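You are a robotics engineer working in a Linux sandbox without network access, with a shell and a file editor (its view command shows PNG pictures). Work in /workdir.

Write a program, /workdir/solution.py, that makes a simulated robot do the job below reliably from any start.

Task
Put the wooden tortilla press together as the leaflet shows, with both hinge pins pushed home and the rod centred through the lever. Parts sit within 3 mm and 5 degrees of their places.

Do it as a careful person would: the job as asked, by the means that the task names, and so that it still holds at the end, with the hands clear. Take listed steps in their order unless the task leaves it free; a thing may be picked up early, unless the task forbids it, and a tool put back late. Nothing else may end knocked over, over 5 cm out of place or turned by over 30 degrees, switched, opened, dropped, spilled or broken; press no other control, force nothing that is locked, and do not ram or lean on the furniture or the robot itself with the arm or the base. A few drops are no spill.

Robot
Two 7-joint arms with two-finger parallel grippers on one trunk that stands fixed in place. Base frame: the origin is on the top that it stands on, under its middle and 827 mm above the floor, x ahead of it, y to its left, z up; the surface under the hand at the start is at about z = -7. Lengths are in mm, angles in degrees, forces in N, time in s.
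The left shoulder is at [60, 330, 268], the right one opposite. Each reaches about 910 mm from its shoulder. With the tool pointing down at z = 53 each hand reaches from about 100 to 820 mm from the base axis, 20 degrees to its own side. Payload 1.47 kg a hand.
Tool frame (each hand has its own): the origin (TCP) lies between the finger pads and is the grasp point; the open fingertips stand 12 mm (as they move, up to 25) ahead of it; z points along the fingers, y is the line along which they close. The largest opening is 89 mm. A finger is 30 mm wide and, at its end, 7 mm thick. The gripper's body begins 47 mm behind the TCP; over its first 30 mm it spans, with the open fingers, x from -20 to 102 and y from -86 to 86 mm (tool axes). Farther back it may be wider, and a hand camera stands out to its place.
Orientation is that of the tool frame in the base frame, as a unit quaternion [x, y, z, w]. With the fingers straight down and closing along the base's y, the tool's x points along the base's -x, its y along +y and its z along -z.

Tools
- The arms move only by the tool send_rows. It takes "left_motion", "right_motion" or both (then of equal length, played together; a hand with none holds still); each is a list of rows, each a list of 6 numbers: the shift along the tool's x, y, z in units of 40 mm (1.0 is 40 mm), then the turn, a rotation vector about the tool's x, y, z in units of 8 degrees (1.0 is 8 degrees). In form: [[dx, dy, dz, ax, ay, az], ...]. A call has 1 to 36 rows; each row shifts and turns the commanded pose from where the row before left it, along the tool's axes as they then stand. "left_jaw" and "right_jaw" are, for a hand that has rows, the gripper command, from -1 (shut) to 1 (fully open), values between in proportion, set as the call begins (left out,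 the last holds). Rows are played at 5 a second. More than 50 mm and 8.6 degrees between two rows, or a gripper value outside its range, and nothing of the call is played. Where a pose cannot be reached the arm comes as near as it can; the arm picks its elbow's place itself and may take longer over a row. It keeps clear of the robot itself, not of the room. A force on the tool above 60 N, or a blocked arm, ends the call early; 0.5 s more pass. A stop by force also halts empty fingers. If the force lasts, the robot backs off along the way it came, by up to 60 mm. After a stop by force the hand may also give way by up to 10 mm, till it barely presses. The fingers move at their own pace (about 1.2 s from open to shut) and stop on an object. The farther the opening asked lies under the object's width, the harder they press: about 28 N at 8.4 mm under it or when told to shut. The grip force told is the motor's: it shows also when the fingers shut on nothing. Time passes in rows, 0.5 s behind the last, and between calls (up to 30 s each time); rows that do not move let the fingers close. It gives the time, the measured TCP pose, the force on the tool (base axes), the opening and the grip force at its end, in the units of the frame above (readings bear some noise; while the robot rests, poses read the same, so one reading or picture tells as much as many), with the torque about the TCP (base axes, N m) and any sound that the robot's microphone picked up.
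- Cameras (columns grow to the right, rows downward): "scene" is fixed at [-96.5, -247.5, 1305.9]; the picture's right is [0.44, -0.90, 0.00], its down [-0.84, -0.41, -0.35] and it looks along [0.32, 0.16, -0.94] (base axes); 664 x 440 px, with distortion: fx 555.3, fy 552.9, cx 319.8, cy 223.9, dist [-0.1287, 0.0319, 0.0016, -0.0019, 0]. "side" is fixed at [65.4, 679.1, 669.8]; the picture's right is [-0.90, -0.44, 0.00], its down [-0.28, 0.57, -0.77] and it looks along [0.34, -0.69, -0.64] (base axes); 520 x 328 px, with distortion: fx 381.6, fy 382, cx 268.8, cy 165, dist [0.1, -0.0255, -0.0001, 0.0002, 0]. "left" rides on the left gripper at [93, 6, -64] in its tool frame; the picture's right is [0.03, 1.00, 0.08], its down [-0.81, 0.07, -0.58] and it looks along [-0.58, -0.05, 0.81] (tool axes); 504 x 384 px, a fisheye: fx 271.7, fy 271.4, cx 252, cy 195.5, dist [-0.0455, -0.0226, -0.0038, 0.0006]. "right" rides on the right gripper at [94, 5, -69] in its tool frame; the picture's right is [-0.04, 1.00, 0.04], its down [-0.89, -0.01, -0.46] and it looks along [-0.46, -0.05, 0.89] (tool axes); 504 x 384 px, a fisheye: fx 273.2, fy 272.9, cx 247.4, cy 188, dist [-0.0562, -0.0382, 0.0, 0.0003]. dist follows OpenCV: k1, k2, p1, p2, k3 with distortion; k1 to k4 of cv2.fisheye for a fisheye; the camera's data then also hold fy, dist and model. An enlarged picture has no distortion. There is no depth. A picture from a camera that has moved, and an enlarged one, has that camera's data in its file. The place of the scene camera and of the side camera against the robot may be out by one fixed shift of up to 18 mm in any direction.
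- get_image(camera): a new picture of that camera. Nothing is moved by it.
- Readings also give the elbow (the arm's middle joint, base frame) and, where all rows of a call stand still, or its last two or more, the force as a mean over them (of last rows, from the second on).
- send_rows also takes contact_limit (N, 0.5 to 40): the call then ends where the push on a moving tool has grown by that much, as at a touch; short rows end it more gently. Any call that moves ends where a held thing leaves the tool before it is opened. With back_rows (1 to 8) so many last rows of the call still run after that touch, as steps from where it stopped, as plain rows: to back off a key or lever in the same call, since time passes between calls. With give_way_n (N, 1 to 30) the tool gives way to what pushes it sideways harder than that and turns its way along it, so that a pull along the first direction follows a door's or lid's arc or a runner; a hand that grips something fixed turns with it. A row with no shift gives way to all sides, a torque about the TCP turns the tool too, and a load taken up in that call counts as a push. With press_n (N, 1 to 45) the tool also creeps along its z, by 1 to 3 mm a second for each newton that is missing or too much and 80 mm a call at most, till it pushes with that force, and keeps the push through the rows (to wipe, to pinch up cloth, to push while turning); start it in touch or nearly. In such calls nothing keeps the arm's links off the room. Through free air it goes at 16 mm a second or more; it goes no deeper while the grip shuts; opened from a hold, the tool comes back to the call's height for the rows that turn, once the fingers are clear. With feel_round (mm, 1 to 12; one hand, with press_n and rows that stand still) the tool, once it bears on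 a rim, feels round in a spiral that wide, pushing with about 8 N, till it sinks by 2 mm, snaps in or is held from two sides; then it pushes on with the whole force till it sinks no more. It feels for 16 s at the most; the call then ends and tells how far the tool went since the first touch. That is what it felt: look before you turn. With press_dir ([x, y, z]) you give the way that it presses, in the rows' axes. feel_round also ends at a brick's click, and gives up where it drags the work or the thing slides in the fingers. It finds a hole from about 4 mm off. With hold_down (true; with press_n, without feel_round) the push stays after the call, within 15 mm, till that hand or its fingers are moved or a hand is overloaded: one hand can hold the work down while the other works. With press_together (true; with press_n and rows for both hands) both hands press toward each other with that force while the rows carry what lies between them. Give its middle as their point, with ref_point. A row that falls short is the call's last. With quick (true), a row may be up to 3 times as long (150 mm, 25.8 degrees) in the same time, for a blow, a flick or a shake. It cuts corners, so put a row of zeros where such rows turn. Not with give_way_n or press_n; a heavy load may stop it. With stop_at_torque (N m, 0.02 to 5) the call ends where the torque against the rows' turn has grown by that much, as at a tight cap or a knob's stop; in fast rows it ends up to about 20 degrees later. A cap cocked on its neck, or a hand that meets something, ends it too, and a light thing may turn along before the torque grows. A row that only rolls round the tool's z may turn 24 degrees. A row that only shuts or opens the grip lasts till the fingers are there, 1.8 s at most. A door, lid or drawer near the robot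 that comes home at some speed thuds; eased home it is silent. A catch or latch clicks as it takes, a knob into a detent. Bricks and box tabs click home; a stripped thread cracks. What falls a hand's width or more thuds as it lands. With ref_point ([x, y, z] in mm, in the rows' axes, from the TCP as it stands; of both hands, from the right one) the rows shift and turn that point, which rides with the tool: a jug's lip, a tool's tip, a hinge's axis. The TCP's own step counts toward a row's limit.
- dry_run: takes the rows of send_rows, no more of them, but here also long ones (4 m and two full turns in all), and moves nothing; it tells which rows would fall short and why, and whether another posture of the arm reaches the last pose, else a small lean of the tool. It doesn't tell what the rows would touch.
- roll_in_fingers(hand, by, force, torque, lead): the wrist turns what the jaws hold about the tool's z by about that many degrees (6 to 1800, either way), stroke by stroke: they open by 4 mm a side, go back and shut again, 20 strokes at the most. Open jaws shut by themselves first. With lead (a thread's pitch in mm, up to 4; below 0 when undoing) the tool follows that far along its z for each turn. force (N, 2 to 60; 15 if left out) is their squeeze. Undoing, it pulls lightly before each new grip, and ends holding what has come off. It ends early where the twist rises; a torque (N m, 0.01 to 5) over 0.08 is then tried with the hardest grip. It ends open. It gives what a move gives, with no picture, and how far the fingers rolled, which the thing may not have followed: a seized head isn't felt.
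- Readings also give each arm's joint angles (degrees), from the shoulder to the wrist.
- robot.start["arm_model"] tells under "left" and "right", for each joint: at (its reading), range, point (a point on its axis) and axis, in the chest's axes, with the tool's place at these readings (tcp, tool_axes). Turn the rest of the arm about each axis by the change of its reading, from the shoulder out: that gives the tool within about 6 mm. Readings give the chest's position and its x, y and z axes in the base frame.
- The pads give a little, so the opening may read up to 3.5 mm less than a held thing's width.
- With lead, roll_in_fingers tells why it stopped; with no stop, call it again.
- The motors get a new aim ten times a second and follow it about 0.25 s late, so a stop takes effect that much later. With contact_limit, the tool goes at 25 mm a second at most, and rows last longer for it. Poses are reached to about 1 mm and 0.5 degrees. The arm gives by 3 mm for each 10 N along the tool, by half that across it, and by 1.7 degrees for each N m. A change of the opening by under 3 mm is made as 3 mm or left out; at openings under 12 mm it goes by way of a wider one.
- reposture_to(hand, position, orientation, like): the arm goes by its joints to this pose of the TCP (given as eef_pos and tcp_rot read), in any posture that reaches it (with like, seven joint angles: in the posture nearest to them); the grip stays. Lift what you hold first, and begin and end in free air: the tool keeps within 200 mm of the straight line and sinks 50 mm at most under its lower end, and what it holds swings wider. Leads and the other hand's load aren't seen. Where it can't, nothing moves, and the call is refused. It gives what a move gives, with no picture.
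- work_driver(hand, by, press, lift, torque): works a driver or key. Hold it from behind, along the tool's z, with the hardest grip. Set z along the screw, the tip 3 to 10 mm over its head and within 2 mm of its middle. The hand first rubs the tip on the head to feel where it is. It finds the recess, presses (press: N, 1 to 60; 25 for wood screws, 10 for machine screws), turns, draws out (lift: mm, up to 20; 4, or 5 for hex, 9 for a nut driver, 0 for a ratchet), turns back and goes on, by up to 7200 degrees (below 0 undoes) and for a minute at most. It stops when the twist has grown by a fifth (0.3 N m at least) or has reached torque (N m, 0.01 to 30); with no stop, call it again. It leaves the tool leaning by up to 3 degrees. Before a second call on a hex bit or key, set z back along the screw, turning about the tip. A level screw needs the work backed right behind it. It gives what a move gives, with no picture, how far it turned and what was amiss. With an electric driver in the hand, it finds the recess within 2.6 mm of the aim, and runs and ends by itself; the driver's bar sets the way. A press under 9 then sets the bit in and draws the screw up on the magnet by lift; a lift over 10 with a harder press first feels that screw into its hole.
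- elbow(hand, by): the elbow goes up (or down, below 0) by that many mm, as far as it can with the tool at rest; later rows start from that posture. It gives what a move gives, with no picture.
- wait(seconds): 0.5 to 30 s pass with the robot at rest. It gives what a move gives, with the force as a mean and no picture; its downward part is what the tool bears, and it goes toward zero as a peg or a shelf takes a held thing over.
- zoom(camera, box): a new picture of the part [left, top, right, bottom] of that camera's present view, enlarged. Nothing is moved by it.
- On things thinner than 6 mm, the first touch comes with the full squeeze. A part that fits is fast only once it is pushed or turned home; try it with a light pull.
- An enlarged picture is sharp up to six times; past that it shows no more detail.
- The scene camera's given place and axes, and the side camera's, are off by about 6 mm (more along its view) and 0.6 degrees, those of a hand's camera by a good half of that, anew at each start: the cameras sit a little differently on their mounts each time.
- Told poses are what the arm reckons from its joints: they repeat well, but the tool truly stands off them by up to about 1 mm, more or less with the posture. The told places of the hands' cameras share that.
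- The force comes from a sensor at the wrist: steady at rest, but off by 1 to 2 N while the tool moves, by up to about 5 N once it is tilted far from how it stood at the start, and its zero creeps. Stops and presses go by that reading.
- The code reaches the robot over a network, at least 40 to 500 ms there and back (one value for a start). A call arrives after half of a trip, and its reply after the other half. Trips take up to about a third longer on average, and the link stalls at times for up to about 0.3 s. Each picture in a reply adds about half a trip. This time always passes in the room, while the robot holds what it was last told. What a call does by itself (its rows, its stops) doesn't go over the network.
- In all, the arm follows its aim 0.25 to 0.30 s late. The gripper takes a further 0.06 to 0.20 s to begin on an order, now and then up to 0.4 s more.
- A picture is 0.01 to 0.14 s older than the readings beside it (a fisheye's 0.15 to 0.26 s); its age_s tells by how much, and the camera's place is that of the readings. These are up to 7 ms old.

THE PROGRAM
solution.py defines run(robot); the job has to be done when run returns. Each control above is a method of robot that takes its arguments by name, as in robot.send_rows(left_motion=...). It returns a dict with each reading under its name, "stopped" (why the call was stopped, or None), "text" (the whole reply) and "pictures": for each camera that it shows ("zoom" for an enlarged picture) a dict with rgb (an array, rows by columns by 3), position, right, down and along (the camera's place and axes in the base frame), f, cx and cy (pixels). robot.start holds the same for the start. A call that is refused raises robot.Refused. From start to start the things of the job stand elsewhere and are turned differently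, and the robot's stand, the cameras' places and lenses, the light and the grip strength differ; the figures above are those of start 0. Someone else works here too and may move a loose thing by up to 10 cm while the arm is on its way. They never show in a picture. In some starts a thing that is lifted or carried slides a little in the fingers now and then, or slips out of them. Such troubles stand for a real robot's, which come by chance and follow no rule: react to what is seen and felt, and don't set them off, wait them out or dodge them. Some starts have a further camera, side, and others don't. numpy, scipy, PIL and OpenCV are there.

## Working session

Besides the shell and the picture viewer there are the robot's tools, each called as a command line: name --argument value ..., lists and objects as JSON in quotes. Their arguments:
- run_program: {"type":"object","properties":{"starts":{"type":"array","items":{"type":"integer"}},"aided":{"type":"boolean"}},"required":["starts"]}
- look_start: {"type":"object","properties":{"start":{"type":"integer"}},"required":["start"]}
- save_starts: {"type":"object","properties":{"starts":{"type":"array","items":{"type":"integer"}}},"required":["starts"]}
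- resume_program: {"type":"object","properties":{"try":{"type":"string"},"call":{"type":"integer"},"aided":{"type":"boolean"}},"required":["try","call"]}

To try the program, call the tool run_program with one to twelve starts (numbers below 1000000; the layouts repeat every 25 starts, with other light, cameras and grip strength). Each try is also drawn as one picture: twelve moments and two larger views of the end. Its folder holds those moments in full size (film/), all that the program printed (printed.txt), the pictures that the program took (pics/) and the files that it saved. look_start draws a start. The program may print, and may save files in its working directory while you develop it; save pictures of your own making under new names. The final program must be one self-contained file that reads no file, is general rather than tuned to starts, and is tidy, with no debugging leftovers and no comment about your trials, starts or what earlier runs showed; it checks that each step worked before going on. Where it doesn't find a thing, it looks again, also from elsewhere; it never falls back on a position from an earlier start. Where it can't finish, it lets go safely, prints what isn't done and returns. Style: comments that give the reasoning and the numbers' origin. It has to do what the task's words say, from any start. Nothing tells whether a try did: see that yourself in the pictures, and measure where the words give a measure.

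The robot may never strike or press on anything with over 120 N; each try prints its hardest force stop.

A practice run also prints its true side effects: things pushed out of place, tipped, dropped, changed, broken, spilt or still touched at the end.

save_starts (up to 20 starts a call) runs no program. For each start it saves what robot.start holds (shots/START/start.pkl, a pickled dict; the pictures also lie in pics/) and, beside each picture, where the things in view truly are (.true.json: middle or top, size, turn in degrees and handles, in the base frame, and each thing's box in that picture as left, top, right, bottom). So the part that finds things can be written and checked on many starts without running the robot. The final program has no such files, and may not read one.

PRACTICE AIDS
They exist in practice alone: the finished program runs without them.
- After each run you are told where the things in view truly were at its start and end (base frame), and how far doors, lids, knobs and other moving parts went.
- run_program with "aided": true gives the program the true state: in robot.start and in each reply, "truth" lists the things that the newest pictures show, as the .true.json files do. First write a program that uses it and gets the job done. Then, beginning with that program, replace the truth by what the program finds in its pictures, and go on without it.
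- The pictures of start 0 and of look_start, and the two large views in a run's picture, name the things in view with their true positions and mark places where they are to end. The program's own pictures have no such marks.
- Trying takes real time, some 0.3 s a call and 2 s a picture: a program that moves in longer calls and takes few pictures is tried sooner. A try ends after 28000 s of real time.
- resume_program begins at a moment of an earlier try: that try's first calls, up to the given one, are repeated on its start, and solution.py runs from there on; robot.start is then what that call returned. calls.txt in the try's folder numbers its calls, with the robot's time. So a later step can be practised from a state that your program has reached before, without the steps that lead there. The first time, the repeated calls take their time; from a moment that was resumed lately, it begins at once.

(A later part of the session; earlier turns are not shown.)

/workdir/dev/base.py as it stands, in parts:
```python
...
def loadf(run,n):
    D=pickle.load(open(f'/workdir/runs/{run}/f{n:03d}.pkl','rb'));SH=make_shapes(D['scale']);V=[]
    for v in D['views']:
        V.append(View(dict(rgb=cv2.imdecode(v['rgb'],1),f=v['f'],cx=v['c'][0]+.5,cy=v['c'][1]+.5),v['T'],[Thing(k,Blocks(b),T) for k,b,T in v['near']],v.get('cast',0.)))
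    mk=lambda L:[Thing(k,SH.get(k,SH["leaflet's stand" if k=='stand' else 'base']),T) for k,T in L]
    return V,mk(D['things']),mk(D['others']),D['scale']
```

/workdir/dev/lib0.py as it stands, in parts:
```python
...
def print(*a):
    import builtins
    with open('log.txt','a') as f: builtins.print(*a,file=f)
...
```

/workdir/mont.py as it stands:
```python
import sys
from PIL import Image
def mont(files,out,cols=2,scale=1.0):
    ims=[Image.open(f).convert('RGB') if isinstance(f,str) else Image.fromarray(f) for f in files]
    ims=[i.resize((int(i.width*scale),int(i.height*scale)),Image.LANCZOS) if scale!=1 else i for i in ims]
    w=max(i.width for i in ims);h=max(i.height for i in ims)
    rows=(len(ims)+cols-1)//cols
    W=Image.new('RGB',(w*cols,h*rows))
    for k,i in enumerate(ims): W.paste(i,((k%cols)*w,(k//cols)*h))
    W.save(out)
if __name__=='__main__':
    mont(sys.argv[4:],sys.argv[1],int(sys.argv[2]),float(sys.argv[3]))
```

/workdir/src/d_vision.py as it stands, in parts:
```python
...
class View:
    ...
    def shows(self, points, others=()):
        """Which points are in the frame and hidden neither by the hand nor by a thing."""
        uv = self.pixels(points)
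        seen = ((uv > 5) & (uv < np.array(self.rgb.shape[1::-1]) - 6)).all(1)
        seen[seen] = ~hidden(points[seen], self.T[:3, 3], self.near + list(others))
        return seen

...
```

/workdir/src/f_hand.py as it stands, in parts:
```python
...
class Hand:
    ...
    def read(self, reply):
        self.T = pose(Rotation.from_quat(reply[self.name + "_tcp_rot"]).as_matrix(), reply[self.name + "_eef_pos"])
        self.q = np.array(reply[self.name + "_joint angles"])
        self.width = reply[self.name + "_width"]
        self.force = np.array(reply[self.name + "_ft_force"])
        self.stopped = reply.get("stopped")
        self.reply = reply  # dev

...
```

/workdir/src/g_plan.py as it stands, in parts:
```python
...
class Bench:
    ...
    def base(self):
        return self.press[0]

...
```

```bash
cd /workdir; for r in 034 036; do echo $r; for k in plate lever rod; do echo $k; for d in runs/${r}_start*; do grep -B3 "SEEN finally $k" $d/log.txt | grep level | tail -1 | sed 's/  */ /g' | cut -c1-70; done; done; done
```

```text
034
plate
1583 level 0.58 [0.18 0.04 0. 0. 0. 0.16] free 0.55 [ 0.29 -0.09 0.35 
1510 level 0.68 [ 0.56 -0. 0. 0. 0. -0.25] free 0.69 [ 0.59 0.01 -0.2 
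2113 level 0.68 [ 0.53 -0.67 0. 0. 0. 0.06] free 0.7 [ 0.53 -0.81 0.32
1890 level 0.74 [-0.17 0.03 0. 0. 0. 0.28] free 0.74 [-0.16 -0.01 0.11
1768 level 0.61 [ 0.37 -0.72 0. 0. 0. 0.1 ] free 0.63 [ 0.49 -1.18 0.5
2807 level 0.64 [ 0.44 -0.25 0. 0. 0. -0.35] free 0.63 [ 0.44 -0.18 -0
1774 level 0.6 [ 0.51 0.12 0. 0. 0. -0.41] free 0.6 [ 0.51 0.2 -0.04 -
1941 level 0.66 [ 0.22 -1.31 0. 0. 0. -0. ] free 0.67 [ 0.28 -1.36 -0.
1582 level 0.68 [-0.14 -0.59 0. 0. 0. -0.11] free 0.75 [-0.11 -0.91 0.
1428 level 0.7 [ 0.2 -0.91 0. 0. 0. -0.21] free 0.7 [ 0.21 -0.94 0.05 
lever
1585 level 0.88 [ 0.49 -0.54 0. 0. 0. -0.17] free 0.86 [ 0.46 -0.73 0.
1513 level 0.87 [1.63 0.16 0. 0. 0. 0.14] free 0.86 [ 1.58 0.13 0.22 -
2115 level 0.92 [-0.59 -1.18 0. 0. 0. -0.6 ] free 0.93 [-0.59 -1.23 0.
1892 level 0.94 [ 0.13 -0.07 0. 0. 0. -0.6 ] free 0.93 [ 0.31 -0.11 0.
1771 level 0.64 [-1.01 -0.94 0. 0. 0. -0.11] free 0.86 [ 0. -1.52 1.94
1776 level 0.79 [-0.35 -0.37 0. 0. 0. 0.53] free 0.83 [-0.45 -0.62 0.4
1943 level 0.87 [ 0.29 0.24 0. 0. 0. -0.39] free 0.87 [ 0.13 -1.21 0.4
1584 level 0.84 [-0.56 0.33 0. 0. 0. -0.24] free 0.84 [-0.55 0.41 -0.0
1430 level 0.9 [-0.07 -0.86 0. 0. 0. -0.42] free 0.91 [-0.01 0.57 0.1 
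rod
1584 level 0.82 [ 0.22 0.19 -0.18 0. -0.03 -0.47] free 0.77 [ 0.25 0.3
1513 level 0.8 [-1.26 -0.71 0.03 0. 0.03 -0.22] free 0.85 [-1. -0.52 0
2116 level 0.82 [-0.23 0.3 0. -0. -0.02 -0.15] free 0.89 [-0.25 0.3 0.
1892 level 0.9 [-0.03 0.55 -0.3 -0. 0.01 -0.58] free 0.89 [ 0. 0.56 -0
1771 level 0.87 [ 2.22 0.11 0.44 -0. -0.09 -0.2 ] free 0.92 [ 2. -0.05
1776 level 0.75 [-0.34 1.03 -0.27 0. -0.05 -0.85] free 0.76 [-0. 1.54 
1944 level 0.42 [-1.25 -0.09 0.3 0. 0.04 -0.01] free 0.52 [-1.5 0.36 -
1584 level 0.79 [-0.03 0.31 0.08 0. -0.13 -0.57] free 0.79 [-0. 0.32 0
1431 level 0.74 [-0.04 0.07 -0.2 -0. 0.03 0.02] free 0.76 [ 0. 0.04 -0
036
plate
2020 level 0.75 [-0.18 -1.61 0. 0. 0. 0.14] free 0.74 [-0.18 -1.65 0.0
1375 level 0.69 [-0.16 -1.17 0. 0. 0. 0.11] free 0.7 [-0.12 -0.9 -0.47
2120 level 0.54 [0.59 0.23 0. 0. 0. 0.01] free 0.56 [ 0.57 0.36 0.73 0
2151 level 0.67 [-0.18 -0.65 0. 0. 0. 0.09] free 0.66 [-0.15 -0.65 -0.
1634 level 0.73 [-0.14 -0.8 0. 0. 0. -0.01] free 0.74 [-0.1 -0.82 0.16
1716 level 0.5 [-0.07 -0.46 0. 0. 0. -0.37] free 0.52 [-0.08 -0.47 0.0
3403 level 0.71 [-0.59 1.32 0. 0. 0. -0.16] free 0.69 [-0.46 0.71 -0.2
2362 level 0.66 [-0.84 -0.88 0. 0. 0. -0.53] free 0.67 [-0.82 -0.89 -0
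1979 level 0.74 [-0.56 -1.05 0. 0. 0. 0.11] free 0.78 [-0.6 -0.93 -0.4
2632 level 0.66 [-0.29 -0.14 0. 0. 0. 0.06] free 0.67 [-0.32 -0.06 -0.
1915 level 0.68 [ 0.28 -0.52 0. 0. 0. 0.3 ] free 0.69 [ 0.3 -0.66 0.28
2579 level 0.75 [ 0.47 -0.82 0. 0. 0. 0.13] free 0.72 [ 0.55 -0.94 0.2
lever
2023 level 0.82 [ 0.6 -0.31 0. 0. 0. -0.72] free 0.86 [ 0.64 -2.12 0.4
1379 level 0.92 [ 0.29 -0.58 0. 0. 0. -0.96] free 0.92 [ 0.37 1.35 -0.
2122 level 0.92 [0.16 1.2 0. 0. 0. 0.41] free 0.92 [ 0.23 1.08 0.34 0.
2154 level 1.01 [ 0.09 0.16 0. 0. 0. -0.68] free 1.01 [ 0.08 -1.42 -0.
1640 level 0.97 [0.19 0.32 0. 0. 0. 0.69] free 0.87 [-0.02 -1.37 -1.07
1722 level 0.78 [ 1.22 0.68 0. 0. 0. -1.15] free 0.81 [ 1.14 0.77 0.24
3405 level 0.92 [0.37 0.82 0. 0. 0. 0.46] free 0.89 [ 0.31 0.47 -0.24 
2365 level 0.77 [-0.03 -1.76 0. 0. 0. -0.55] free 0.77 [ 0.15 -1.99 0.
1983 level 1.04 [-0.27 -0.88 0. 0. 0. -0.05] free 1.07 [-0.28 -3.01 0.
2634 level 0.77 [-0.25 -0.64 0. 0. 0. 0.27] free 0.77 [-0.24 -0.69 0.0
1920 level 0.94 [ 0.88 -1.12 0. 0. 0. 0.4 ] free 0.96 [ 0.96 -2.43 1.0
2581 level 0.81 [ 0.67 -0.76 0. 0. 0. -0.53] free 0.83 [ 0.86 -0.86 0.
rod
2023 level 0.99 [-0.07 0.36 0.01 0. 0.28 -0.36] free 0.96 [-0. 0.65 -0
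1380 level 0.94 [-0.37 -0.61 -0.3 -0. -0.1 0.03] free 0.91 [-0.25 -0.6
2123 level 0.93 [-0.32 0.81 0.17 0. -0.2 0.18] free 0.94 [-0. 0.88 0.1
2156 level 0.91 [ 0.85 0.27 -0.04 0. 0.13 -0.07] free 0.94 [ 0.75 0.33
1642 level 0.9 [ 0.09 0.61 -0.22 0. 0.22 0.21] free 0.89 [-0. 0.56 -0.
1724 level 0.87 [-0.32 0.87 0.31 0. -0.01 0.08] free 0.87 [-0.25 0.95 
3405 level 0.78 [ 0.01 -0.51 -0.32 0. 0.01 0.21] free 0.72 [-0. -0.47 
2365 level 0.6 [-1.38 -0.78 0.12 -0. -0.07 -0.37] free 0.5 [-1. -0.69 
1984 level 0.91 [-0.01 0.63 -0.24 -0. 0.05 0.04] free 0.91 [ 0. 0.68 -
2634 level 0.88 [-0.33 -0.4 0.23 0. 0.55 0.8 ] free 0.94 [-0.25 -0.37 
1921 level 0.83 [-0. 0.59 0.35 0. -0.11 0.34] free 0.87 [-0. 0.64 0.51
2581 level 0.83 [ 1.13 -0.01 -0.31 0. -0.1 -0.05] free 0.81 [ 1.25 0.0
```

View /workdir/runs/036_start100/film.png

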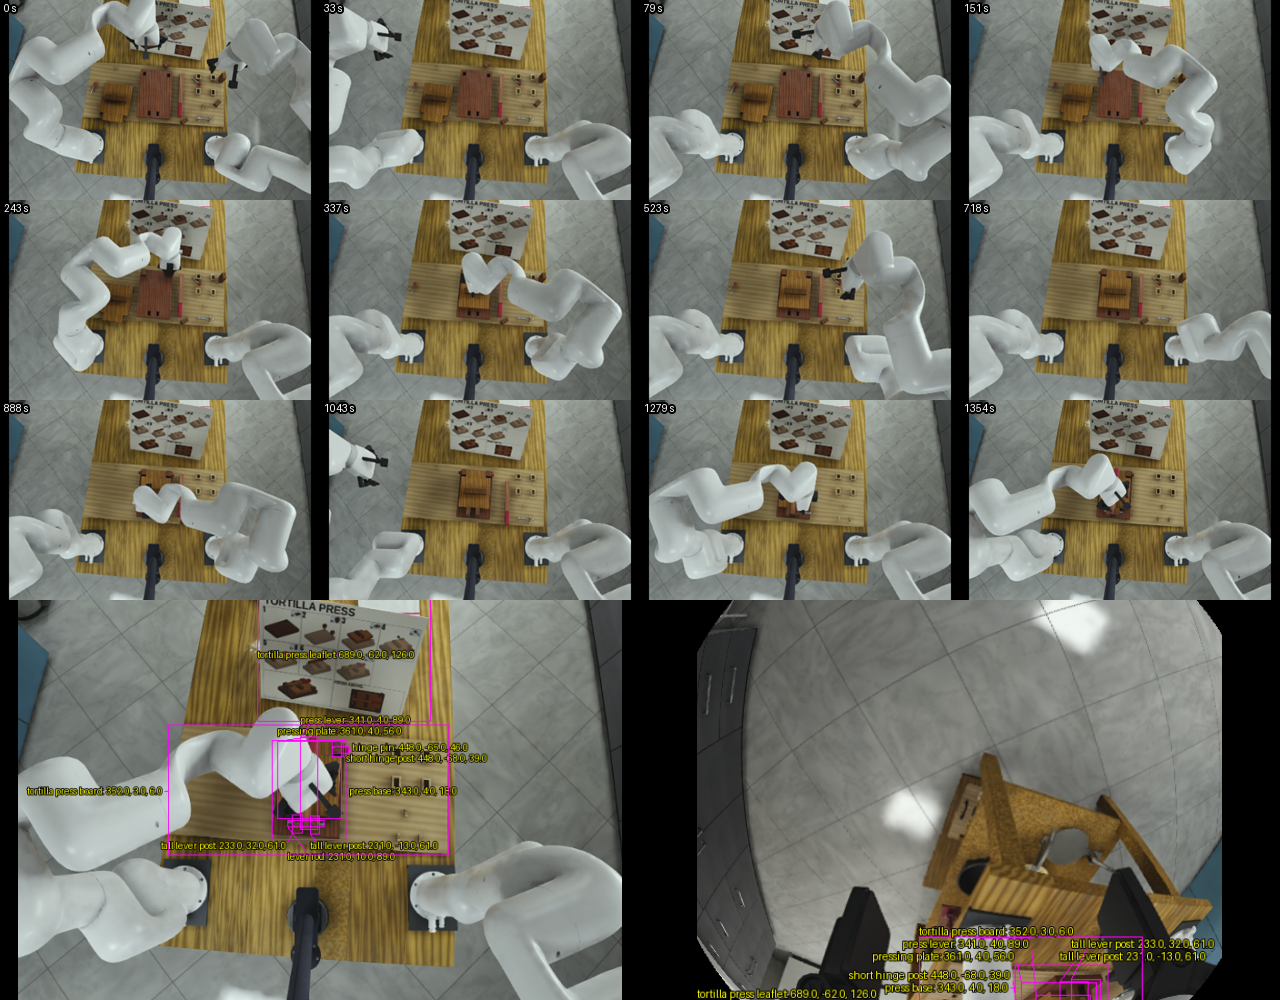

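```bash
cd /workdir; cat src/e_detect.py
```

```text
# ---------------------------------------------------------------------------
# Finding things on the table
# ---------------------------------------------------------------------------

class Chart:
    """Views from above, merged into one map for each height: only what really is at that
    height coincides in all of them. A map's layers are edges of eight directions, red and steel."""

    CELL = 2.0
    CORNER, CELLS = np.array([40.0, -520.0]), np.array([380, 520])  # all that the hands can reach

    def __init__(self, views):
        self.maps = {}
        self.sheets = [self._sheet(view) for view in views]

    def _sheet(self, view):
        """A view's layers on the plane z = 0, and a last one that tells where it sees anything."""
        eye, ray = view.T[:3, 3], view.T[:3, :3] @ np.r_[(len(view.rgb) / 2 - view.centre) / view.f, 1]
        corner = (eye - ray * eye[2] / ray[2])[:2] - 330
        grid = np.dstack([*(np.mgrid[:660, :660] + corner[:, None, None]), np.zeros((660, 660))])
        image = view.sample(view.pixels(grid))
        steepness = []
        for blur in (2.4, 0.8):
            dx, dy = np.gradient(cv2.GaussianBlur(image, None, blur), axis=(0, 1))
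            steepness.append(np.sqrt((dx ** 2 + dy ** 2).sum(2)))
        sharp = np.maximum(steepness[1] - steepness[0], 0) ** 2
        doubled = np.arctan2(*(cv2.GaussianBlur(a.sum(2), None, 1.2) for a in (-2 * dx * dy, dy ** 2 - dx ** 2)))
        layers = [sharp / (sharp + 0.02 ** 2) * np.maximum(np.cos(doubled - k * np.pi / 4), 0) ** 2 for k in range(8)]
        layers = [cv2.dilate(layer, np.ones((3, 3))) for layer in layers] + list(np.moveaxis(paints(image), 2, 0))
        layers = np.dstack([cv2.GaussianBlur(a, None, 1.0) - cv2.blur(a, (41, 41)) for a in layers])[::2, ::2]
        seen = view.shows(grid[3::6, 3::6].reshape(-1, 3)).reshape(110, 110).astype(np.float32)
        seen = cv2.resize(cv2.erode(seen, np.ones((3, 3))), (330, 330))[..., None]
        return eye, corner, (100 * np.dstack([layers * seen, seen])).astype(np.int16)

    def map(self, z):
        """The layers at a height, in percent."""
        z = 4 * round(z / 4)
        if z not in self.maps:
            total = 0
            for eye, corner, sheet in self.sheets:
                spread = eye[2] / (eye[2] - z)
                x, y = (eye[:2] + (self.CORNER - eye[:2]) * spread - corner) / self.CELL
                total += cv2.warpAffine(sheet, np.array([[spread, 0, y], [0, spread, x]]), self.CELLS[::-1],
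                                        flags=cv2.INTER_LINEAR | cv2.WARP_INVERSE_MAP)
            # Where few views agree that counts for less.
            self.maps[z] = np.moveaxis(total[..., :-1] / (total[..., -1:] / np.float32(100) + 0.7), 2, 0).astype(np.int8, "C")
        return self.maps[z]

    def places(self, shape, rest, count):
        """The likeliest (merit, pose) of a shape, turned about z and shifted from its pose `rest`."""
        lines = shape.outline(carry(inv(rest), rest[:3, 3] + 400 * Z))
        lines = lines[carry(rest, lines[:, :3])[:, 2] < 160]  # higher up the views hardly overlap
        lines = lines[np.linspace(0, len(lines) - 1, int(np.clip(len(lines) / 8, 40, 120))).astype(int)]
        ways = lines[:, 3:] @ rest[:3, :3].T
        points, bearings = carry(rest, lines[:, :3]), np.degrees(np.arctan2(ways[:, 1], ways[:, 0]))
        spots, paint = painted(shape, rest)
        points = np.r_[points, spots]
        maps = [self.map(z) for z in points[:, 2]]
        best, yaws = np.zeros(self.CELLS, np.int16), np.zeros(self.CELLS)
        radius = max(np.linalg.norm(points[:, :2], axis=1).max(), 25)
        for yaw in np.arange(0, 360, np.degrees(4 / radius)):  # steps of 4 mm at the rim
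            cells = np.round(carry(turn(Z, yaw), points)[:, :2] / self.CELL).astype(int)
            (x0, y0), (x1, y1) = (-cells.min(0)).clip(0), self.CELLS - cells.max(0).clip(0)
            if x0 < x1 and y0 < y1:
                total = np.zeros((x1 - x0, y1 - y0), np.int16)
                directions = np.round((bearings + yaw) / 22.5).astype(int) % 8
                for layers, (x, y), k in zip(maps, cells, np.r_[directions, 8 + paint]):
                    total += layers[k, x0 + x:x1 + x, y0 + y:y1 + y]
                better = total > best[x0:x1, y0:y1]
                best[x0:x1, y0:y1][better], yaws[x0:x1, y0:y1][better] = total[better], yaw
        peaks = np.argwhere((best == cv2.dilate(best, np.ones((7, 7)))) & (best > 0))
        peaks = peaks[np.argsort(-best[tuple(peaks.T)])[:count]]
        return [(best[x, y] / len(points), shift(*(self.CORNER + self.CELL * np.array([x, y]))) @ turn(Z, yaws[x, y]) @ rest)
                for x, y in peaks]


KIT = {"plate": 1, "lever": 1, "pin": 2, "rod": 1, "tall post": 2, "short post": 2}  # the plainest to see first


class Stocktaking:
    """Puts on the bench what some views from above show. The chart proposes places, a fit in
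    the views themselves decides, and what has been found rules out its room for the rest."""

    SEEN = 0.3  # from so far off, things score less than FOUND

    def __init__(self, bench, overviews):
        self.bench, self.overviews, self.views = bench, overviews, sum(overviews, [])
        self.chart, self.before = Chart(self.views), bench.loose

    def reconcile(self, shape, T, size=0.0):
        """The arms disagree by up to 2 mm, which a fit in the views of both takes for 3 mm of height.
        So fit a shape in each overview alone, and shift the views till it is in one place in all."""
        fits = [(fit(shape, T, views, freedom(T, pose(), (2, 2, 3), (0, 0, 0.4), size), tolerance=0.7), views)
                for views in self.overviews]
        note("  reconcile", *[(round(f.score, 2), round(f.size, 4), f.T[:3, 3]) for f, _ in fits])  # dev
        fits = [(found, views) for found, views in fits if found.score > FOUND]
        if not fits:
            return T, 1.0
        T = T @ nudge(np.mean([offset(T, found.T) for found, _ in fits], 0))
        for found, views in fits:
            for view in views:
                change = pose(at=(T - found.T)[:3, 3])
                view.T, view.near = change @ view.T, [thing.at(change @ thing.T) for thing in view.near]
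        self.chart = Chart(self.views)
        return T, np.mean([found.size for found, _ in fits])

    def fitted(self, shape, T, kind, size=0.0, leaning=False):
        points = carry(T, shape.outline(carry(inv(T), T[:3, 3] + 400 * Z))[::9, :3])
        shares = np.array([view.shows(points).mean() for view in self.views])
        views = [self.views[i] for i in np.argsort(-shares)[:None if kind == "board" else 8] if shares[i]]
        spin = 170 / np.ptp(points, axis=0).max()
        flat = freedom(T, pose(), (2.5, 2.5, 0.7 + 1.5 * size), (0, 0, max(spin, 0.5)), size)
        others = self.bench.things(self.bench.press if kind == "base" else ())
        if kind == "leaflet":
            return fit(shape, T, views, freedom(T, T, (8, 2, 2), (2, 1, 1)), others, tolerance=1.2)
        if leaning:
            T = fit(shape, T, views, freedom(T, pose(), 3, min(2.5 * spin, 8)), others, tolerance=0.9, most=120).T
            return fit(shape, T, views, freedom(T, pose(), 1.5, min(spin, 4)), others, tolerance=0.9, most=120)
        if kind in ROUND:  # which may lie across an edge
            found = fit_firmly(shape, T, views, flat, freedom(T, pose(), 3, 1.5 * spin), others, tolerance=0.9, most=120)
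            return crosswise(shape, found, views, others, tolerance=0.9, most=120) if found.score > self.SEEN else found
        if "post" in kind:
            found = fit(shape, T, views, flat, others, tolerance=0.9, most=120)
            T = end_for_end(shape, found.T, views, others) if found.score > self.SEEN else found.T
            return found if T is found.T else fit(shape, T, views, 0 * flat, others, tolerance=0.9, search=False, most=120)
        return fit(shape, T, views, flat, others, tolerance=0.9)

    def likeliest(self, shape, rests, count):
        places = [place for rest in rests for place in self.chart.places(shape, rest, count)]
        return [T for _, T in sorted(places, key=lambda place: -place[0])]

    def sized(self, kind, guesses, doubt):
        """The best fit from some guesses of pose and of the kit's size, and the size by that fit."""
        found, s = max(((self.fitted(make_shapes(s)[kind], T, kind, doubt), s) for T, s in guesses),
                       key=lambda pair: pair[0].score)
        note("  sized", kind, round(found.score, 2), s * found.size, found.T[:3, 3])  # dev
        return found, round(s * found.size, 4)

    def size_up(self):
        """The base tells the table's height, which is within 1 cm of z = -7, and the kit's size;
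        the board, being three times as long, then tells that size better."""
        bench = self.bench
        guesses = sorted(((*place, s) for s in np.arange(0.9, 1.09, 0.03) for z in (10, 18, 26)
                          for place in self.chart.places(make_shapes(s)["base"], shift(z=z), 1)), key=lambda g: -g[0])
        base, s = self.sized("base", [(T, s) for _, T, s in guesses[:3]], 1.5)
        base, s = self.sized("base", [(base.T @ turn(Z, flip), s + more) for flip in (0, 180) for more in (-0.01, 0, 0.01)], 0.7)
        if base.score < self.SEEN:
            return False
        place, size = self.reconcile(make_shapes(s)["base"], base.T, 0.5)
        s = round(s * size, 4)
        board, board_size = self.sized("board", [(T, s + more) for more in (-0.006, 0, 0.006) for T in self.likeliest(
            make_shapes(s + more)["board"], [shift(z=place[2, 3] - 15 * s)], 1)], 0.3)
        s = board_size if board.score > FOUND else s
        bench.scale, bench.shapes, bench.table = s, make_shapes(s), place[2, 3] - 25 * s
        bench.press = [Thing("base", bench.shapes["base"], place)]
        return True

    def find_press(self):
        bench, shape = self.bench, Group(self.bench.press)
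        guesses = [bench.base.T] + self.likeliest(shape, [shift(z=bench.base.T[2, 3])], 3)
        found = max((self.fitted(shape, T, "base") for T in guesses), key=lambda f: f.score)
        note("  press", round(found.score, 2), offset(bench.base.T, found.T))  # dev
        if found.score > self.SEEN:
            bench.put_press(self.reconcile(shape, found.T)[0])
        return found.score > self.SEEN

    def can_lie(self, thing):
        """Whether a thing is borne by something and not inside anything; the board's sockets and cradles
        are hollow. The leaflet's margin looks just like the rod, which therefore has to be clear of it."""
        def gap_to(own, kinds, boxes=None):
            solids = [t.solids()[:boxes] for t in self.bench.things() if t.kind in kinds]
            return clearance(own, np.concatenate(solids)) if solids else np.inf

        whole = thing.solids()
        bottom = extent(whole)[0]
        level = thing.kind not in ROUND and np.abs(thing.T[2, :3]).max() > 0.9995  # then its middle must be borne
        foot = placed(shift(*thing.T[:2, 3], bottom), box(3, 3, (0, 1))[None]) if level else whole
        return min(bottom - self.bench.table, gap_to(foot, ("board", "base", *KIT))) < 4 \
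            and min(bottom - self.bench.table, gap_to(whole, ("board",), 1), gap_to(whole, ("base", "stand", *KIT))) > -4 \
            and (thing.kind != "rod" or gap_to(whole, ("stand",)) > 12)

    def guesses(self, kind, leaning):
        """Where a thing may be: in one of its seats, where it was, or on the table or on something flat."""
        bench, shape = self.bench, self.bench.shapes[kind]
        board = bench.table + 10 * bench.scale
        if kind == "board":
            return self.likeliest(shape, [shift(z=board)], 2)
        if kind == "leaflet":  # leaning back, away from the robot
            return [T for T in self.likeliest(shape, [shift(z=bench.table) @ turn(X, 63)], 60) if T[0, 1] > 0.3][:8]
        levels = [bench.table, board] + [t.T[2, 3] + t.shape.boxes[0, 1, 2] for t in bench.things()
                                         if t.kind in ("base", "plate")]
        levels += [board + 15 * bench.scale] * leaning  # on the sockets
        levels += [extent(t.solids())[1] for t in bench.things() if (t.kind, kind) == ("plate", "lever")]
        rests = [raised(T, z) for T in (leaning_poses if leaning else resting_poses)(kind, shape) for z in levels]
        rests += [shift(z=board + CRADLES[2] * bench.scale)] * (kind == "rod")
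        lying = (T for T in self.likeliest(shape, rests, 30) if self.can_lie(Thing(kind, shape, T)))
        seats = [bench.base.T @ seat.T for seat in bench.seats() if seat.kind == kind]
        if kind in ROUND:
            seats = [lengthwise(shape, T @ shift(x), self.views, bench.things()) for T in seats for x in (-40, 40)]
        stayed = [t.T for t in self.before if t.kind == kind]
        return seats + stayed + list(itertools.islice(lying, 30 if leaning or "post" in kind else 12))

    def background(self, thing):
        """The score of a thing in the first survey's views, if no such part lay there: then it is a figment."""
        views, parts = self.bench.at_first
        if any(part.kind == thing.kind and gap(part.T, thing.T)[0] < 15 for part in parts):
            return 0.0
        spread = freedom(thing.T, pose(), 1, 1)
        return max(0.0, fit(thing.shape, thing.T, views, spread, tolerance=0.9, search=False, most=120).score)

    def candidates(self, kind, leaning=False):
        """The things of a kind that the views bear out, each with its merit; most real ones have over 1."""
        bench, shape = self.bench, self.bench.shapes[kind]
        for T in self.guesses(kind, leaning):
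            found = self.fitted(shape, T, kind, leaning=leaning)
            thing = Thing(kind, shape, upright(kind, found.T))
            possible = kind not in KIT or self.can_lie(thing) or bench.seat_of(thing)
            if possible and found.score > self.SEEN and found.paint > PAINTED:
                doubts = sum(t.kind == kind and gap(t.T, found.T)[0] < 8 for t in bench.doubted)
                expected = kind in FLAT and bool(bench.seat_of(thing)) \
                    or not doubts and any(t.kind == kind and gap(t.T, found.T)[0] < 4 for t in self.before)
                # A shadow can look just like the rod, but it does not lie in the cradles.
                cradled = any(np.linalg.norm(carry(t.T, CRADLES * bench.scale) - found.T[:3, 3]) < 20
                              for t in bench.fixed if (t.kind, kind) == ("board", "rod"))
                # With more freedom, a shape fits better by chance too.
                merit = found.score + found.worse_half + (found.paint - 1) / 2 - 0.2 * leaning
                thing.why = round(found.score, 2), round(found.worse_half, 2), round(found.paint, 2), leaning  # dev
                yield merit + cradled + 0.3 * expected - 0.7 * doubts - self.background(thing), thing

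    def find(self, kind, wanted):
        """Put up to so many things of a kind on the bench; tells whether all were found."""
        bench, candidates, chosen = self.bench, [], []
        for leaning in (False, True)[:1 + (kind in KIT)]:
            if sum(merit > 1 for merit, _ in chosen) >= wanted:
                break
            candidates, chosen = candidates + list(self.candidates(kind, leaning)), []
            for merit, thing in sorted(candidates, key=lambda candidate: -candidate[0]):
                if all(t.kind != kind or gap(t.T, thing.T)[0] > 15 for t in bench.press + [t for _, t in chosen]):
                    chosen.append((merit, thing))
        for k, (merit, thing) in enumerate(chosen[:wanted + 1]): note("  cand", kind, wanted - k, round(merit, 2), *thing.why, thing.T[:3, 3], thing.T[2, :3])  # dev
        for _, thing in chosen[:wanted]:
            (bench.loose if kind in KIT else bench.fixed).append(thing)
            bench.fixed += [Thing("stand", bench.shapes["leaflet's stand"], thing.T)] * (kind == "leaflet")
        return len(chosen) >= wanted

    def run(self):
        """Gives the kinds of things that were not found."""
        bench = self.bench
        bench.fixed, bench.loose = [], []
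        if not (self.find_press() if bench.press else self.size_up()):
            return ["base"]
        missing = [kind for kind, count in {"board": 1, "leaflet": 1, **KIT}.items()
                   if not self.find(kind, count - sum(t.kind == kind for t in bench.press))]
        if not missing and not bench.at_first[0]:
            bench.at_first = self.views, [thing.at(thing.T) for thing in bench.things()]
        return missing
```

```bash
cd /workdir; grep -E "cand (pin|rod)|SURVEY|survey pic|calibrate" runs/036_start107/log.txt | cut -c1-150; cat dev/t_re.py dev/v_at.py
```

```text
  12 calibrate left 0.96 [ 0.06  0.28 -5.01 -0.04  0.05  0.18]
  52 calibrate right 0.91 [ 1.62  0.88 -0.45  0.07 -0.03  0.11]
  81    survey pic 1
 170   cand pin 2 1.62 0.94 0.69 0.98 False [440.84  94.6   10.97] [-0.11  0.    0.99]
 170   cand pin 1 0.92 0.72 0.41 0.98 True [430.14 110.56  39.08] [ 0.98 -0.    0.22]
 170   cand pin 0 0.88 0.7 0.32 0.72 False [ 248.68 -250.33   10.79] [-0.11  0.    0.99]
 175   cand rod 1 1.82 0.6 0.22 1.0 False [ 192.98 -298.26   17.25] [0. 0. 1.]
 175   cand rod 0 0.61 0.57 0.04 1.0 False [136.49 308.5   -3.23] [0. 0. 1.]
 193 SURVEY ERR pin [430.14 110.56  39.08] 33.9 [[441.0, 95.0, 11.0], [250.0, -250.0, 11.0]]
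 193 SURVEY 2 missing []
 947    survey pic 44
1066   cand pin 1 0.2 0.38 0.13 0.4 False [ 190.62 -311.2    10.17] [-0.11 -0.    0.99]
1066   cand pin 0 0.17 0.71 0.35 0.64 False [ 248.37 -250.33   10.65] [-0.11 -0.    0.99]
1089   cand rod 1 1.7 0.67 0.28 0.89 True [ 193.17 -302.59   19.49] [ 0.11 -0.    0.99]
1089   cand rod 0 1.17 0.52 0.26 0.7 True [ 197.32 -296.04   32.53] [-0.58  0.    0.82]
1093 SURVEY ERR pin [ 190.62 -311.2    10.17] 86.0 [[440.0, -102.0, 46.0], [250.0, -249.0, 11.0]]
1093 SURVEY ERR rod [ 193.17 -302.59   19.49] 5.2 [[195.0, -298.0, 18.0]]
1093 SURVEY 2 missing []
1366    survey pic 51
1470   cand pin 1 0.24 0.49 0.18 0.13 False [329.96 110.63   9.93] [-0.11 -0.    0.99]
1470   cand pin 0 0.14 0.69 0.28 0.78 False [ 248.88 -250.24   10.68] [-0.11 -0.    0.99]
1496   cand rod 1 0.36 0.52 0.22 0.64 True [339.51 120.93  18.75] [-0.33 -0.    0.94]
1496   cand rod 0 0.13 0.62 0.04 1.0 False [136.22 309.89  -3.4 ] [0. 0. 1.]
1507 SURVEY ERR pin [329.96 110.63   9.93] 242.1 [[440.0, -102.0, 46.0], [250.0, -249.0, 11.0]]
1507 SURVEY ERR rod [339.51 120.93  18.75] 10.9 [[340.0, 119.0, 8.0]]
1507 SURVEY 2 missing []
1655    survey pic 59
1780   cand pin 1 0.23 0.73 0.35 0.73 False [ 248.56 -250.3    10.75] [-0.11 -0.    0.99]
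1780   cand pin 0 0.12 0.37 0.09 0.71 True [ 431.43 -127.77   88.56] [1.   0.   0.08]
1798   cand rod 1 1.54 0.9 0.65 1.0 False [339.76 120.45   7.1 ] [0. 0. 1.]
1798   cand rod 0 0.05 0.58 0.05 1.0 False [136.44 309.6   -3.32] [0. 0. 1.]
1815 SURVEY 2 missing []
exec(open('/workdir/dev/base.py').read())
L=[];note=lambda *a:L.append(a)
class R: pass
def redo(run,n):
    D=pickle.load(open(f'/workdir/runs/{run}/f{n:03d}.pkl','rb'));V,Th,O,s=loadf(run,n)
    r=R();r.start=pickle.load(open(f'/workdir/runs/{run}/start.pkl','rb'));j=Job(r);b=j.bench
    b.scale,b.shapes,b.table,b.press=s,make_shapes(s),D['table'],Th
    if n>1 and os.environ.get('FIRST'):
        j1,S1,_,_=redo(run,1);b.at_first=j1.bench.at_first
    ov=[];i=0
    for k in D['sizes']: ov.append(V[i:i+k]);i+=k
    L.clear();S=Stocktaking(b,ov);miss=S.run()
    return j,S,miss,D.get('truth')
if __name__=='__main__':
  for a in sys.argv[1:]:
    run,n=a.split(':');t=time.time();j,S,miss,tr=redo(run,int(n));print(a,'missing',miss,round(time.time()-t),'s')
    for l in L:
        if 'cand' in l[0] and l[1] in KIT:
            e=min([np.linalg.norm(l[-2]-x['centre']) for x in tr or [] if KIND.get(x['name'])==l[1]],default=-1)
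            if os.environ.get('ALL') or l[2]>0 and not 0<=e<4.5 or l[2]<=0 and 0<=e<4.5 or l[7] and l[2]>0: print(*l[1:],'err',round(e,1))
    pickle.dump((j.bench.scale,j.bench.table,[(t.kind,t.T) for t in j.bench.things() if t.kind!='stand']),open(f'/workdir/v/stock_{run}_{n}.pkl','wb'))
exec(open('/workdir/dev/base.py').read())
def crops(V,p,r=45,things=(),others=(),most=8):
    ims=[]
    for v in V:
        if not v.shows(np.array([p]))[0]: continue
        u=v.pixels(np.array(p));h=int(r*v.f/np.linalg.norm(v.T[:3,3]-p));im=np.pad(overlay(v,things,others,2),((2*h,2*h),(2*h,2*h),(0,0)))
        x,y=(2*u).astype(int)+2*h;ims.append(cv2.resize(im[y-2*h:y+2*h,x-2*h:x+2*h],(250,250),interpolation=cv2.INTER_CUBIC))
    ims=ims[:most];ims+=[ims[0]*0]*(-len(ims)%4)
    return np.vstack([np.hstack(ims[i:i+4]) for i in range(0,len(ims),4)])[...,::-1]
if __name__=='__main__':
    V,Th,O,s=loadf(sys.argv[1],int(sys.argv[2]));a=list(map(float,sys.argv[3:]))
    cv2.imwrite('v/a.jpg',crops(V,a[:3],*a[3:]))
```

```bash
cd /workdir; python dev/v_at.py 036_start107 1 250 -250 11 55; cp v/a.jpg v/a1.jpg; python dev/v_at.py 036_start109 1 589 -20 2 55; cp v/a.jpg v/a2.jpg;  python dev/v_at.py 036_start109 1 172 -17 13 55; python mont.py v/b.jpg 1 1 v/a1.jpg v/a2.jpg v/a.jpg; grep -E "cand short|SURVEY|survey pic" runs/036_start109/log.txt | cut -c1-150;  grep -E "cand pin|SURVEY|survey pic|TROUBLE|MOVE" runs/036_start106/log.txt | cut -c1-150
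```

```text
  91    survey pic 1
 296   cand short post 2 1.01 0.57 0.44 1.0 False [ 589.45 -152.82    1.84] [-1.  0.  0.]
 296   cand short post 1 0.93 0.59 0.34 1.0 False [171.82 -16.87  13.28] [0. 0. 1.]
 296   cand short post 0 0.77 0.53 0.25 1.0 False [539.58  30.15  13.32] [0. 0. 1.]
 296 SURVEY ERR short post [171.82 -16.87  13.28] 417.3 [[590.0, -153.0, 2.0], [589.0, -20.0, 2.0]]
 296 SURVEY 2 missing []
 576    survey pic 16
 712   cand short post 1 0.54 0.58 0.42 1.0 False [589.36 -20.11   1.77] [-1. -0.  0.]
 712   cand short post 0 0.41 0.43 0.31 1.0 False [603.5 -10.7   2. ] [-1.  0.  0.]
 712 SURVEY 2 missing []
1927    survey pic 58
2005 SURVEY 2 missing []
  76    survey pic 1
 149   cand pin 2 1.26 0.84 0.46 0.92 False [ 416.77 -332.56    6.78] [-0.11  0.    0.99]
 149   cand pin 1 1.19 0.81 0.42 0.91 False [562.42 272.59   6.04] [-0.11  0.    0.99]
 149   cand pin 0 0.26 0.38 -0.01 0.78 False [ 434.29 -344.39    6.07] [-0.11 -0.    0.99]
 176 SURVEY 2 missing []
 176 MOVE short post right 0.64 [ 522.54 -144.34   46.75] -> [456.45 -17.16  33.12] True lean 0 0 [ 0.    0.   24.57] [ 0.  1. -0.] 38.2864
 274 MOVE short post right 0.52 [ 521.92 -417.61   37.33] -> [ 437.64 -141.56   30.98] True lean 0 0 [-0.   -0.   24.57] [-0. -1. -0.] 38.2864
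 354 MOVE plate right 1.56 [346.68 192.37  49.23] -> [364.41 -67.56  47.27] True lean 0 0 [  0.   -19.04  29.14] [ 1. -0. -0.] 42.0008
 450 MOVE pin left 3.48 [530.26 258.72  29.03] -> [455.92 -19.36  39.1 ] True lean 9 15 [-37.31   0.    19.07] [-0.97  0.   -0.26] 32.7148
 511 TROUBLE Lost('a part slipped out of the fingers')
 576    survey pic 31
 648   cand pin 2 1.56 0.92 0.64 1.0 False [509.11 190.62   6.21] [-0.11 -0.    0.99]
 648   cand pin 1 1.51 0.83 0.41 0.94 False [ 416.71 -332.97    6.73] [-0.11 -0.    0.99]
 648   cand pin 0 0.01 0.6 0.32 0.16 False [ 240.15 -309.68   13.42] [-0.05  0.    1.  ]
 675 SURVEY 2 missing []
 684 MOVE pin left 3.19 [501.04 218.54  28.42] -> [455.66 -20.34  39.52] True lean 6 0 [-31.29   0.    18.94] [-1.  0. -0.] 32.7148
 795 TROUBLE Lost('the base is not where it was')
 799 MOVE pin left 0.5 [502.16 217.1   27.85] -> [510.83 189.87   5.97] False lean 6 6 [-30.73  -0.25  18.73] [-1.   -0.01  0.  ] 0
 880    survey pic 40
 914   cand pin 2 2.18 1.05 0.83 1.0 False [510.91 190.91   6.16] [-0.11  0.    0.99]
 914   cand pin 1 1.42 0.79 0.37 0.92 False [ 416.93 -332.85    6.51] [-0.11  0.    0.99]
 914   cand pin 0 0.08 0.43 0.19 0.43 False [ 385.61 -341.47    6.83] [-0.11  0.    0.99]
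 932 SURVEY 2 missing []
 944 MOVE pin left 3.19 [502.91 218.85  28.37] -> [456.05 -20.38  39.22] True lean 6 0 [-31.29   0.    18.94] [-1.  0. -0.] 32.7148
1120 MOVE pin right 9.26 [ 430.7  -340.15   27.87] -> [400.   -60.    57.94] False lean 6 6 [13.19 -0.   22.91] [ 1. -0. -0.] 23.4288
1163 TROUBLE Lost('a part slipped out of the fingers')
1229    survey pic 51
1292   cand pin 1 1.2 0.81 0.43 0.93 False [ 421.03 -333.46    6.9 ] [-0.11  0.    0.99]
1292   cand pin 0 0.03 0.33 -0.1 0.94 False [ 436.25 -343.67    6.25] [-0.11 -0.    0.99]
1308 SURVEY 2 missing []
1394 MOVE pin right 10.5 [ 434.82 -340.71   28.25] -> [400.  -60.   56.4] False lean 6 6 [13.19 -0.   22.91] [ 1. -0. -0.] 23.4288
1447 TROUBLE Lost('a part slipped out of the fingers')
1519    survey pic 59
1608   cand pin 1 0.64 0.59 0.29 0.93 True [461.97   0.46  77.46] [1.   0.   0.04]
1608   cand pin 0 0.35 0.51 0.25 0.18 False [ 444.43 -304.45    6.65] [-0.11  0.    0.99]
1643 SURVEY ERR pin [461.97   0.46  77.46] 43.1 [[456.0, -20.0, 40.0], [443.0, -304.0, 6.0]]
1643 SURVEY 2 missing []
2398 MOVE pin left 9.0 [441.59  15.1   92.82] -> [440.   120.     5.77] False lean 57 36 [14.22 -0.   25.76] [ 0.87 -0.   -0.5 ] 23.4288
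2424 TROUBLE Trouble('the pin lies otherwise than thought')
2618 MOVE pin left 15.07 [457.97 -16.63  98.79] -> [400.   -60.    56.19] False lean 41 44 [21.02  0.   25.93] [-0.79  0.    0.61] 23.4288
2642 TROUBLE Lost('the pin is not where it was')
2696    survey pic 62
2739   cand pin 1 0.5 0.56 0.27 0.32 False [ 444.44 -304.38    6.81] [-0.11  0.    0.99]
2739   cand pin 0 0.39 0.45 0.15 1.0 True [452.97   2.78  76.64] [ 0.99 -0.    0.1 ]
2751 SURVEY 2 missing []
2786 MOVE tall post right 1.29 [ 439.27 -266.85   65.83] -> [400.    40.    41.88] False lean 0 0 [-0.   -0.   23.01] [-0. -1. -0.] 34.572
2844 MOVE pin right 4.7 [ 423.72 -283.71   33.34] -> [ 439.16 -139.43   39.57] True lean 16 15 [-31.29   6.24  23.28] [-1. -0. -0.] 32.7148
3011 MOVE tall post right 1.26 [400.34  36.09  86.79] -> [246.28 -28.07  53.83] True lean 15 15 [ 0.    3.7  44.52] [ 0.    0.97 -0.26] 34.572
3087 MOVE tall post left 2.95 [ 193.5  -261.14   55.35] -> [240.62 -70.28  52.95] True lean 15 15 [ 3.62  0.   22.22] [-0.97  0.    0.26] 47.5724
3168 MOVE lever left 1.54 [ 379.6  -205.44   27.85] -> [344.8  -63.69  80.35] True lean 0 0 [ 0.    0.   18.08] [ 0.  1. -0.] 37.3578
3240 MOVE lever left 0.95 [346.49 -65.42  98.29] -> [344.63 -63.87  80.21] True lean 0 0 [ 0.    0.   18.08] [ 0.  1. -0.] 37.3578
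3287 MOVE rod left 5.0 [ 241.53 -297.49   30.96] -> [249.31  -6.16  80.54] True lean 1 15 [ 4.    0.   17.92] [-1.  0. -0.] 23.4288
3351 MOVE rod left 0.63 [257.32  52.64  92.52] -> [244.05 -49.94  81.16] True lean 4 0 [58.44  0.   17.33] [-1.  0. -0.] 0
```

View /workdir/v/b.jpg

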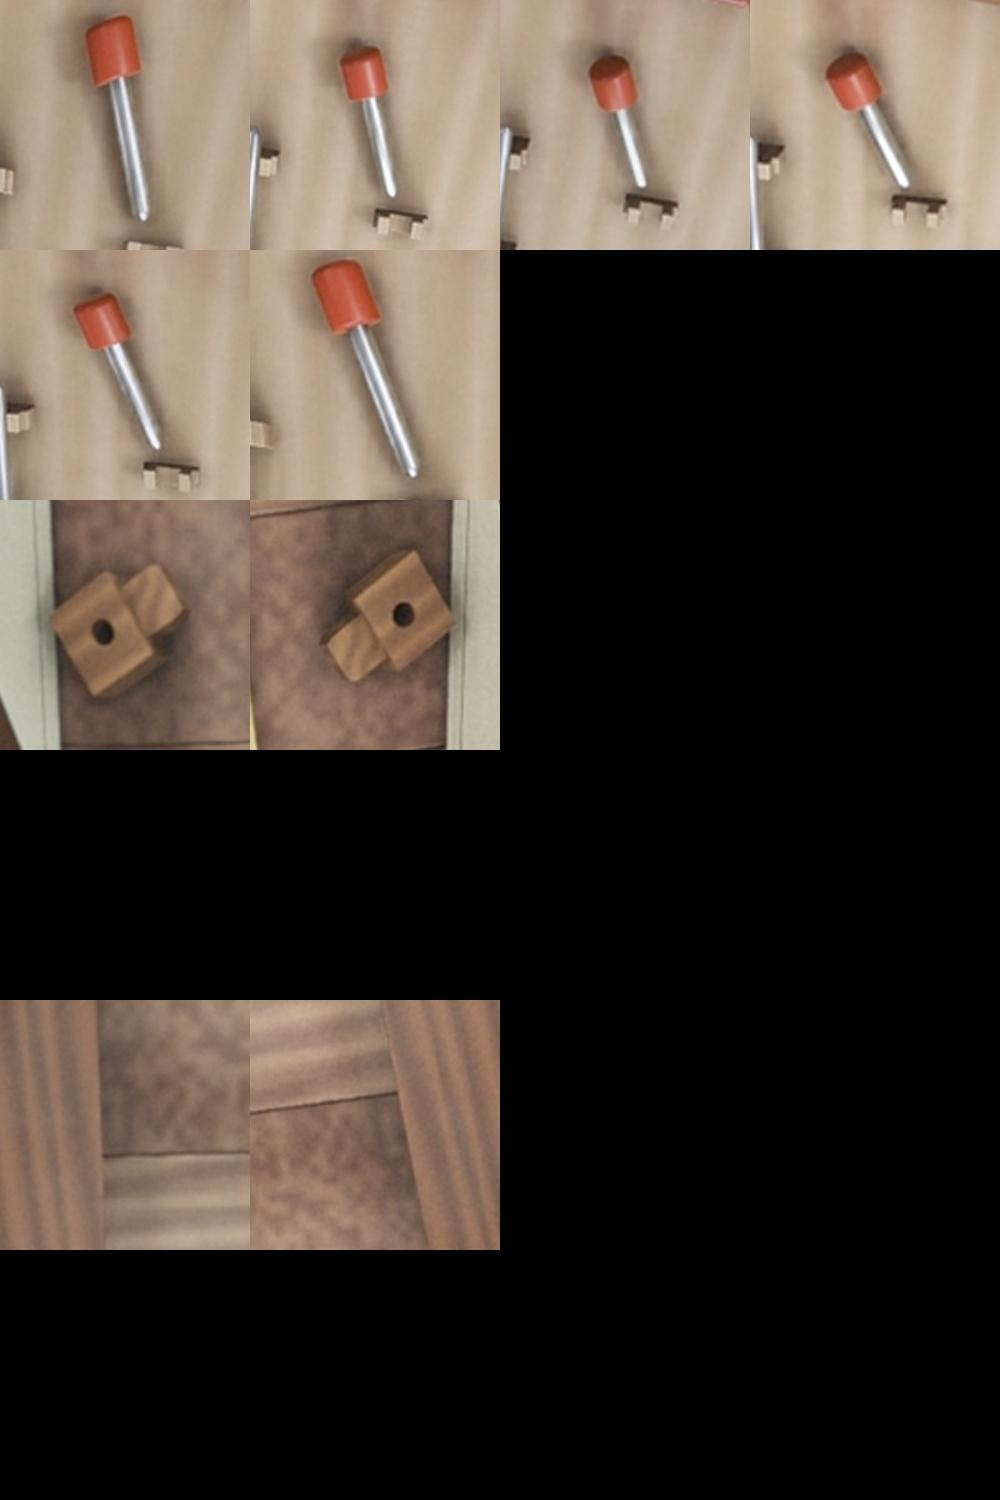

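```bash
cd /workdir; python dev/v_at.py 036_start106 59 444 -304 6 55; python - <<'E'
exec(open('/workdir/dev/base.py').read())
V,Th,O,s=loadf('036_start109',1)
xs=np.arange(640,99,-30);ys=np.arange(450,-451,-30)
print('    ',' '.join(f'{abs(y)//10:2d}' for y in ys))
for x in xs:
    P=np.array([[x,y,5.] for y in ys]);print(f'{x:4d}',' '.join(f'{n:2d}' for n in sum(v.shows(P).astype(int) for v in V)))
E
```

```text
     45 42 39 36 33 30 27 24 21 18 15 12  9  6  3  0  3  6  9 12 15 18 21 24 27 30 33 36 39 42 45
 640  2  2  2  3  3  3  3  3  3  2  2  2  3  3  2  2  2  3  3  2  2  2  3  3  3  3  3  3  2  2  2
 610  2  3  3  4  3  3  4  4  4  2  2  2  3  3  2  2  2  3  3  2  2  3  4  4  4  3  4  4  3  2  2
 580  3  4  4  4  5  4  5  5  5  3  3  3  4  4  2  2  3  4  4  3  3  4  5  5  4  5  5  5  4  3  3
 550  4  4  4  4  6  6  6  6  6  4  4  4  6  6  4  4  4  6  6  4  4  4  6  6  6  6  6  5  4  4  4
 520  4  4  4  4  6  6  6  6  6  4  4  4  6  6  4  4  4  6  6  4  4  4  6  6  6  6  6  5  4  4  4
 490  4  4  4  4  6  6  6  6  6  4  4  4  6  6  4  4  4  6  6  4  4  4  6  6  6  6  6  4  4  4  4
 460  4  4  4  4  6  6  6  6  6  4  4  4  6  6  4  4  4  6  6  4  4  4  6  6  6  6  6  4  4  4  4
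 430  4  4  5  5  6  6  6  7  7  4  4  4  6  6  4  4  4  6  6  4  4  5  7  7  6  6  6  5  5  4  5
 400  5  5  6  6  7  8  7  8  8  6  5  5  7  7  5  5  5  7  7  5  6  6  8  8  7  8  7  6  6  5  5
 370  6  6  6  6  8  9  9  9  8  6  6  6  7  7  6  6  6  8  6  6  6  6  8  8  9  9  8  6  6  6  6
 340  5  5  6  6  7  7  7  8  8  5  5  5  6  7  4  4  4  6  6  5  5  5  7  7  7  7  7  6  5  5  5
 310  4  4  5  5  7  6  6  7  7  6  4  4  6  6  4  4  4  6  6  4  4  5  7  7  6  6  7  5  4  4  4
 280  4  4  4  4  6  6  6  6  6  5  4  4  6  6  4  4  4  6  6  4  4  4  6  6  6  6  6  4  4  4  4
 250  4  4  4  4  6  6  6  6  6  5  4  4  6  6  4  4  4  6  6  4  4  5  6  6  6  6  6  4  4  4  4
 220  4  4  4  4  6  6  6  6  6  5  4  4  6  6  4  4  4  6  6  4  4  5  6  6  6  6  6  4  4  4  4
 190  4  4  4  4  6  6  6  6  5  4  4  4  5  4  4  4  4  5  4  4  4  4  5  5  6  6  6  4  4  4  4
 160  3  4  4  4  4  4  5  5  5  4  3  3  4  4  2  2  2  3  4  3  3  3  4  5  4  4  4  4  4  3  3
 130  3  3  3  3  4  3  4  4  4  4  2  2  3  3  2  2  2  3  3  2  2  3  4  4  3  3  4  3  3  2  2
 100  3  3  2  2  4  4  3  3  3  3  2  2  3  3  2  2  2  3  3  2  2  3  3  3  4  4  3  2  2  3  2
```

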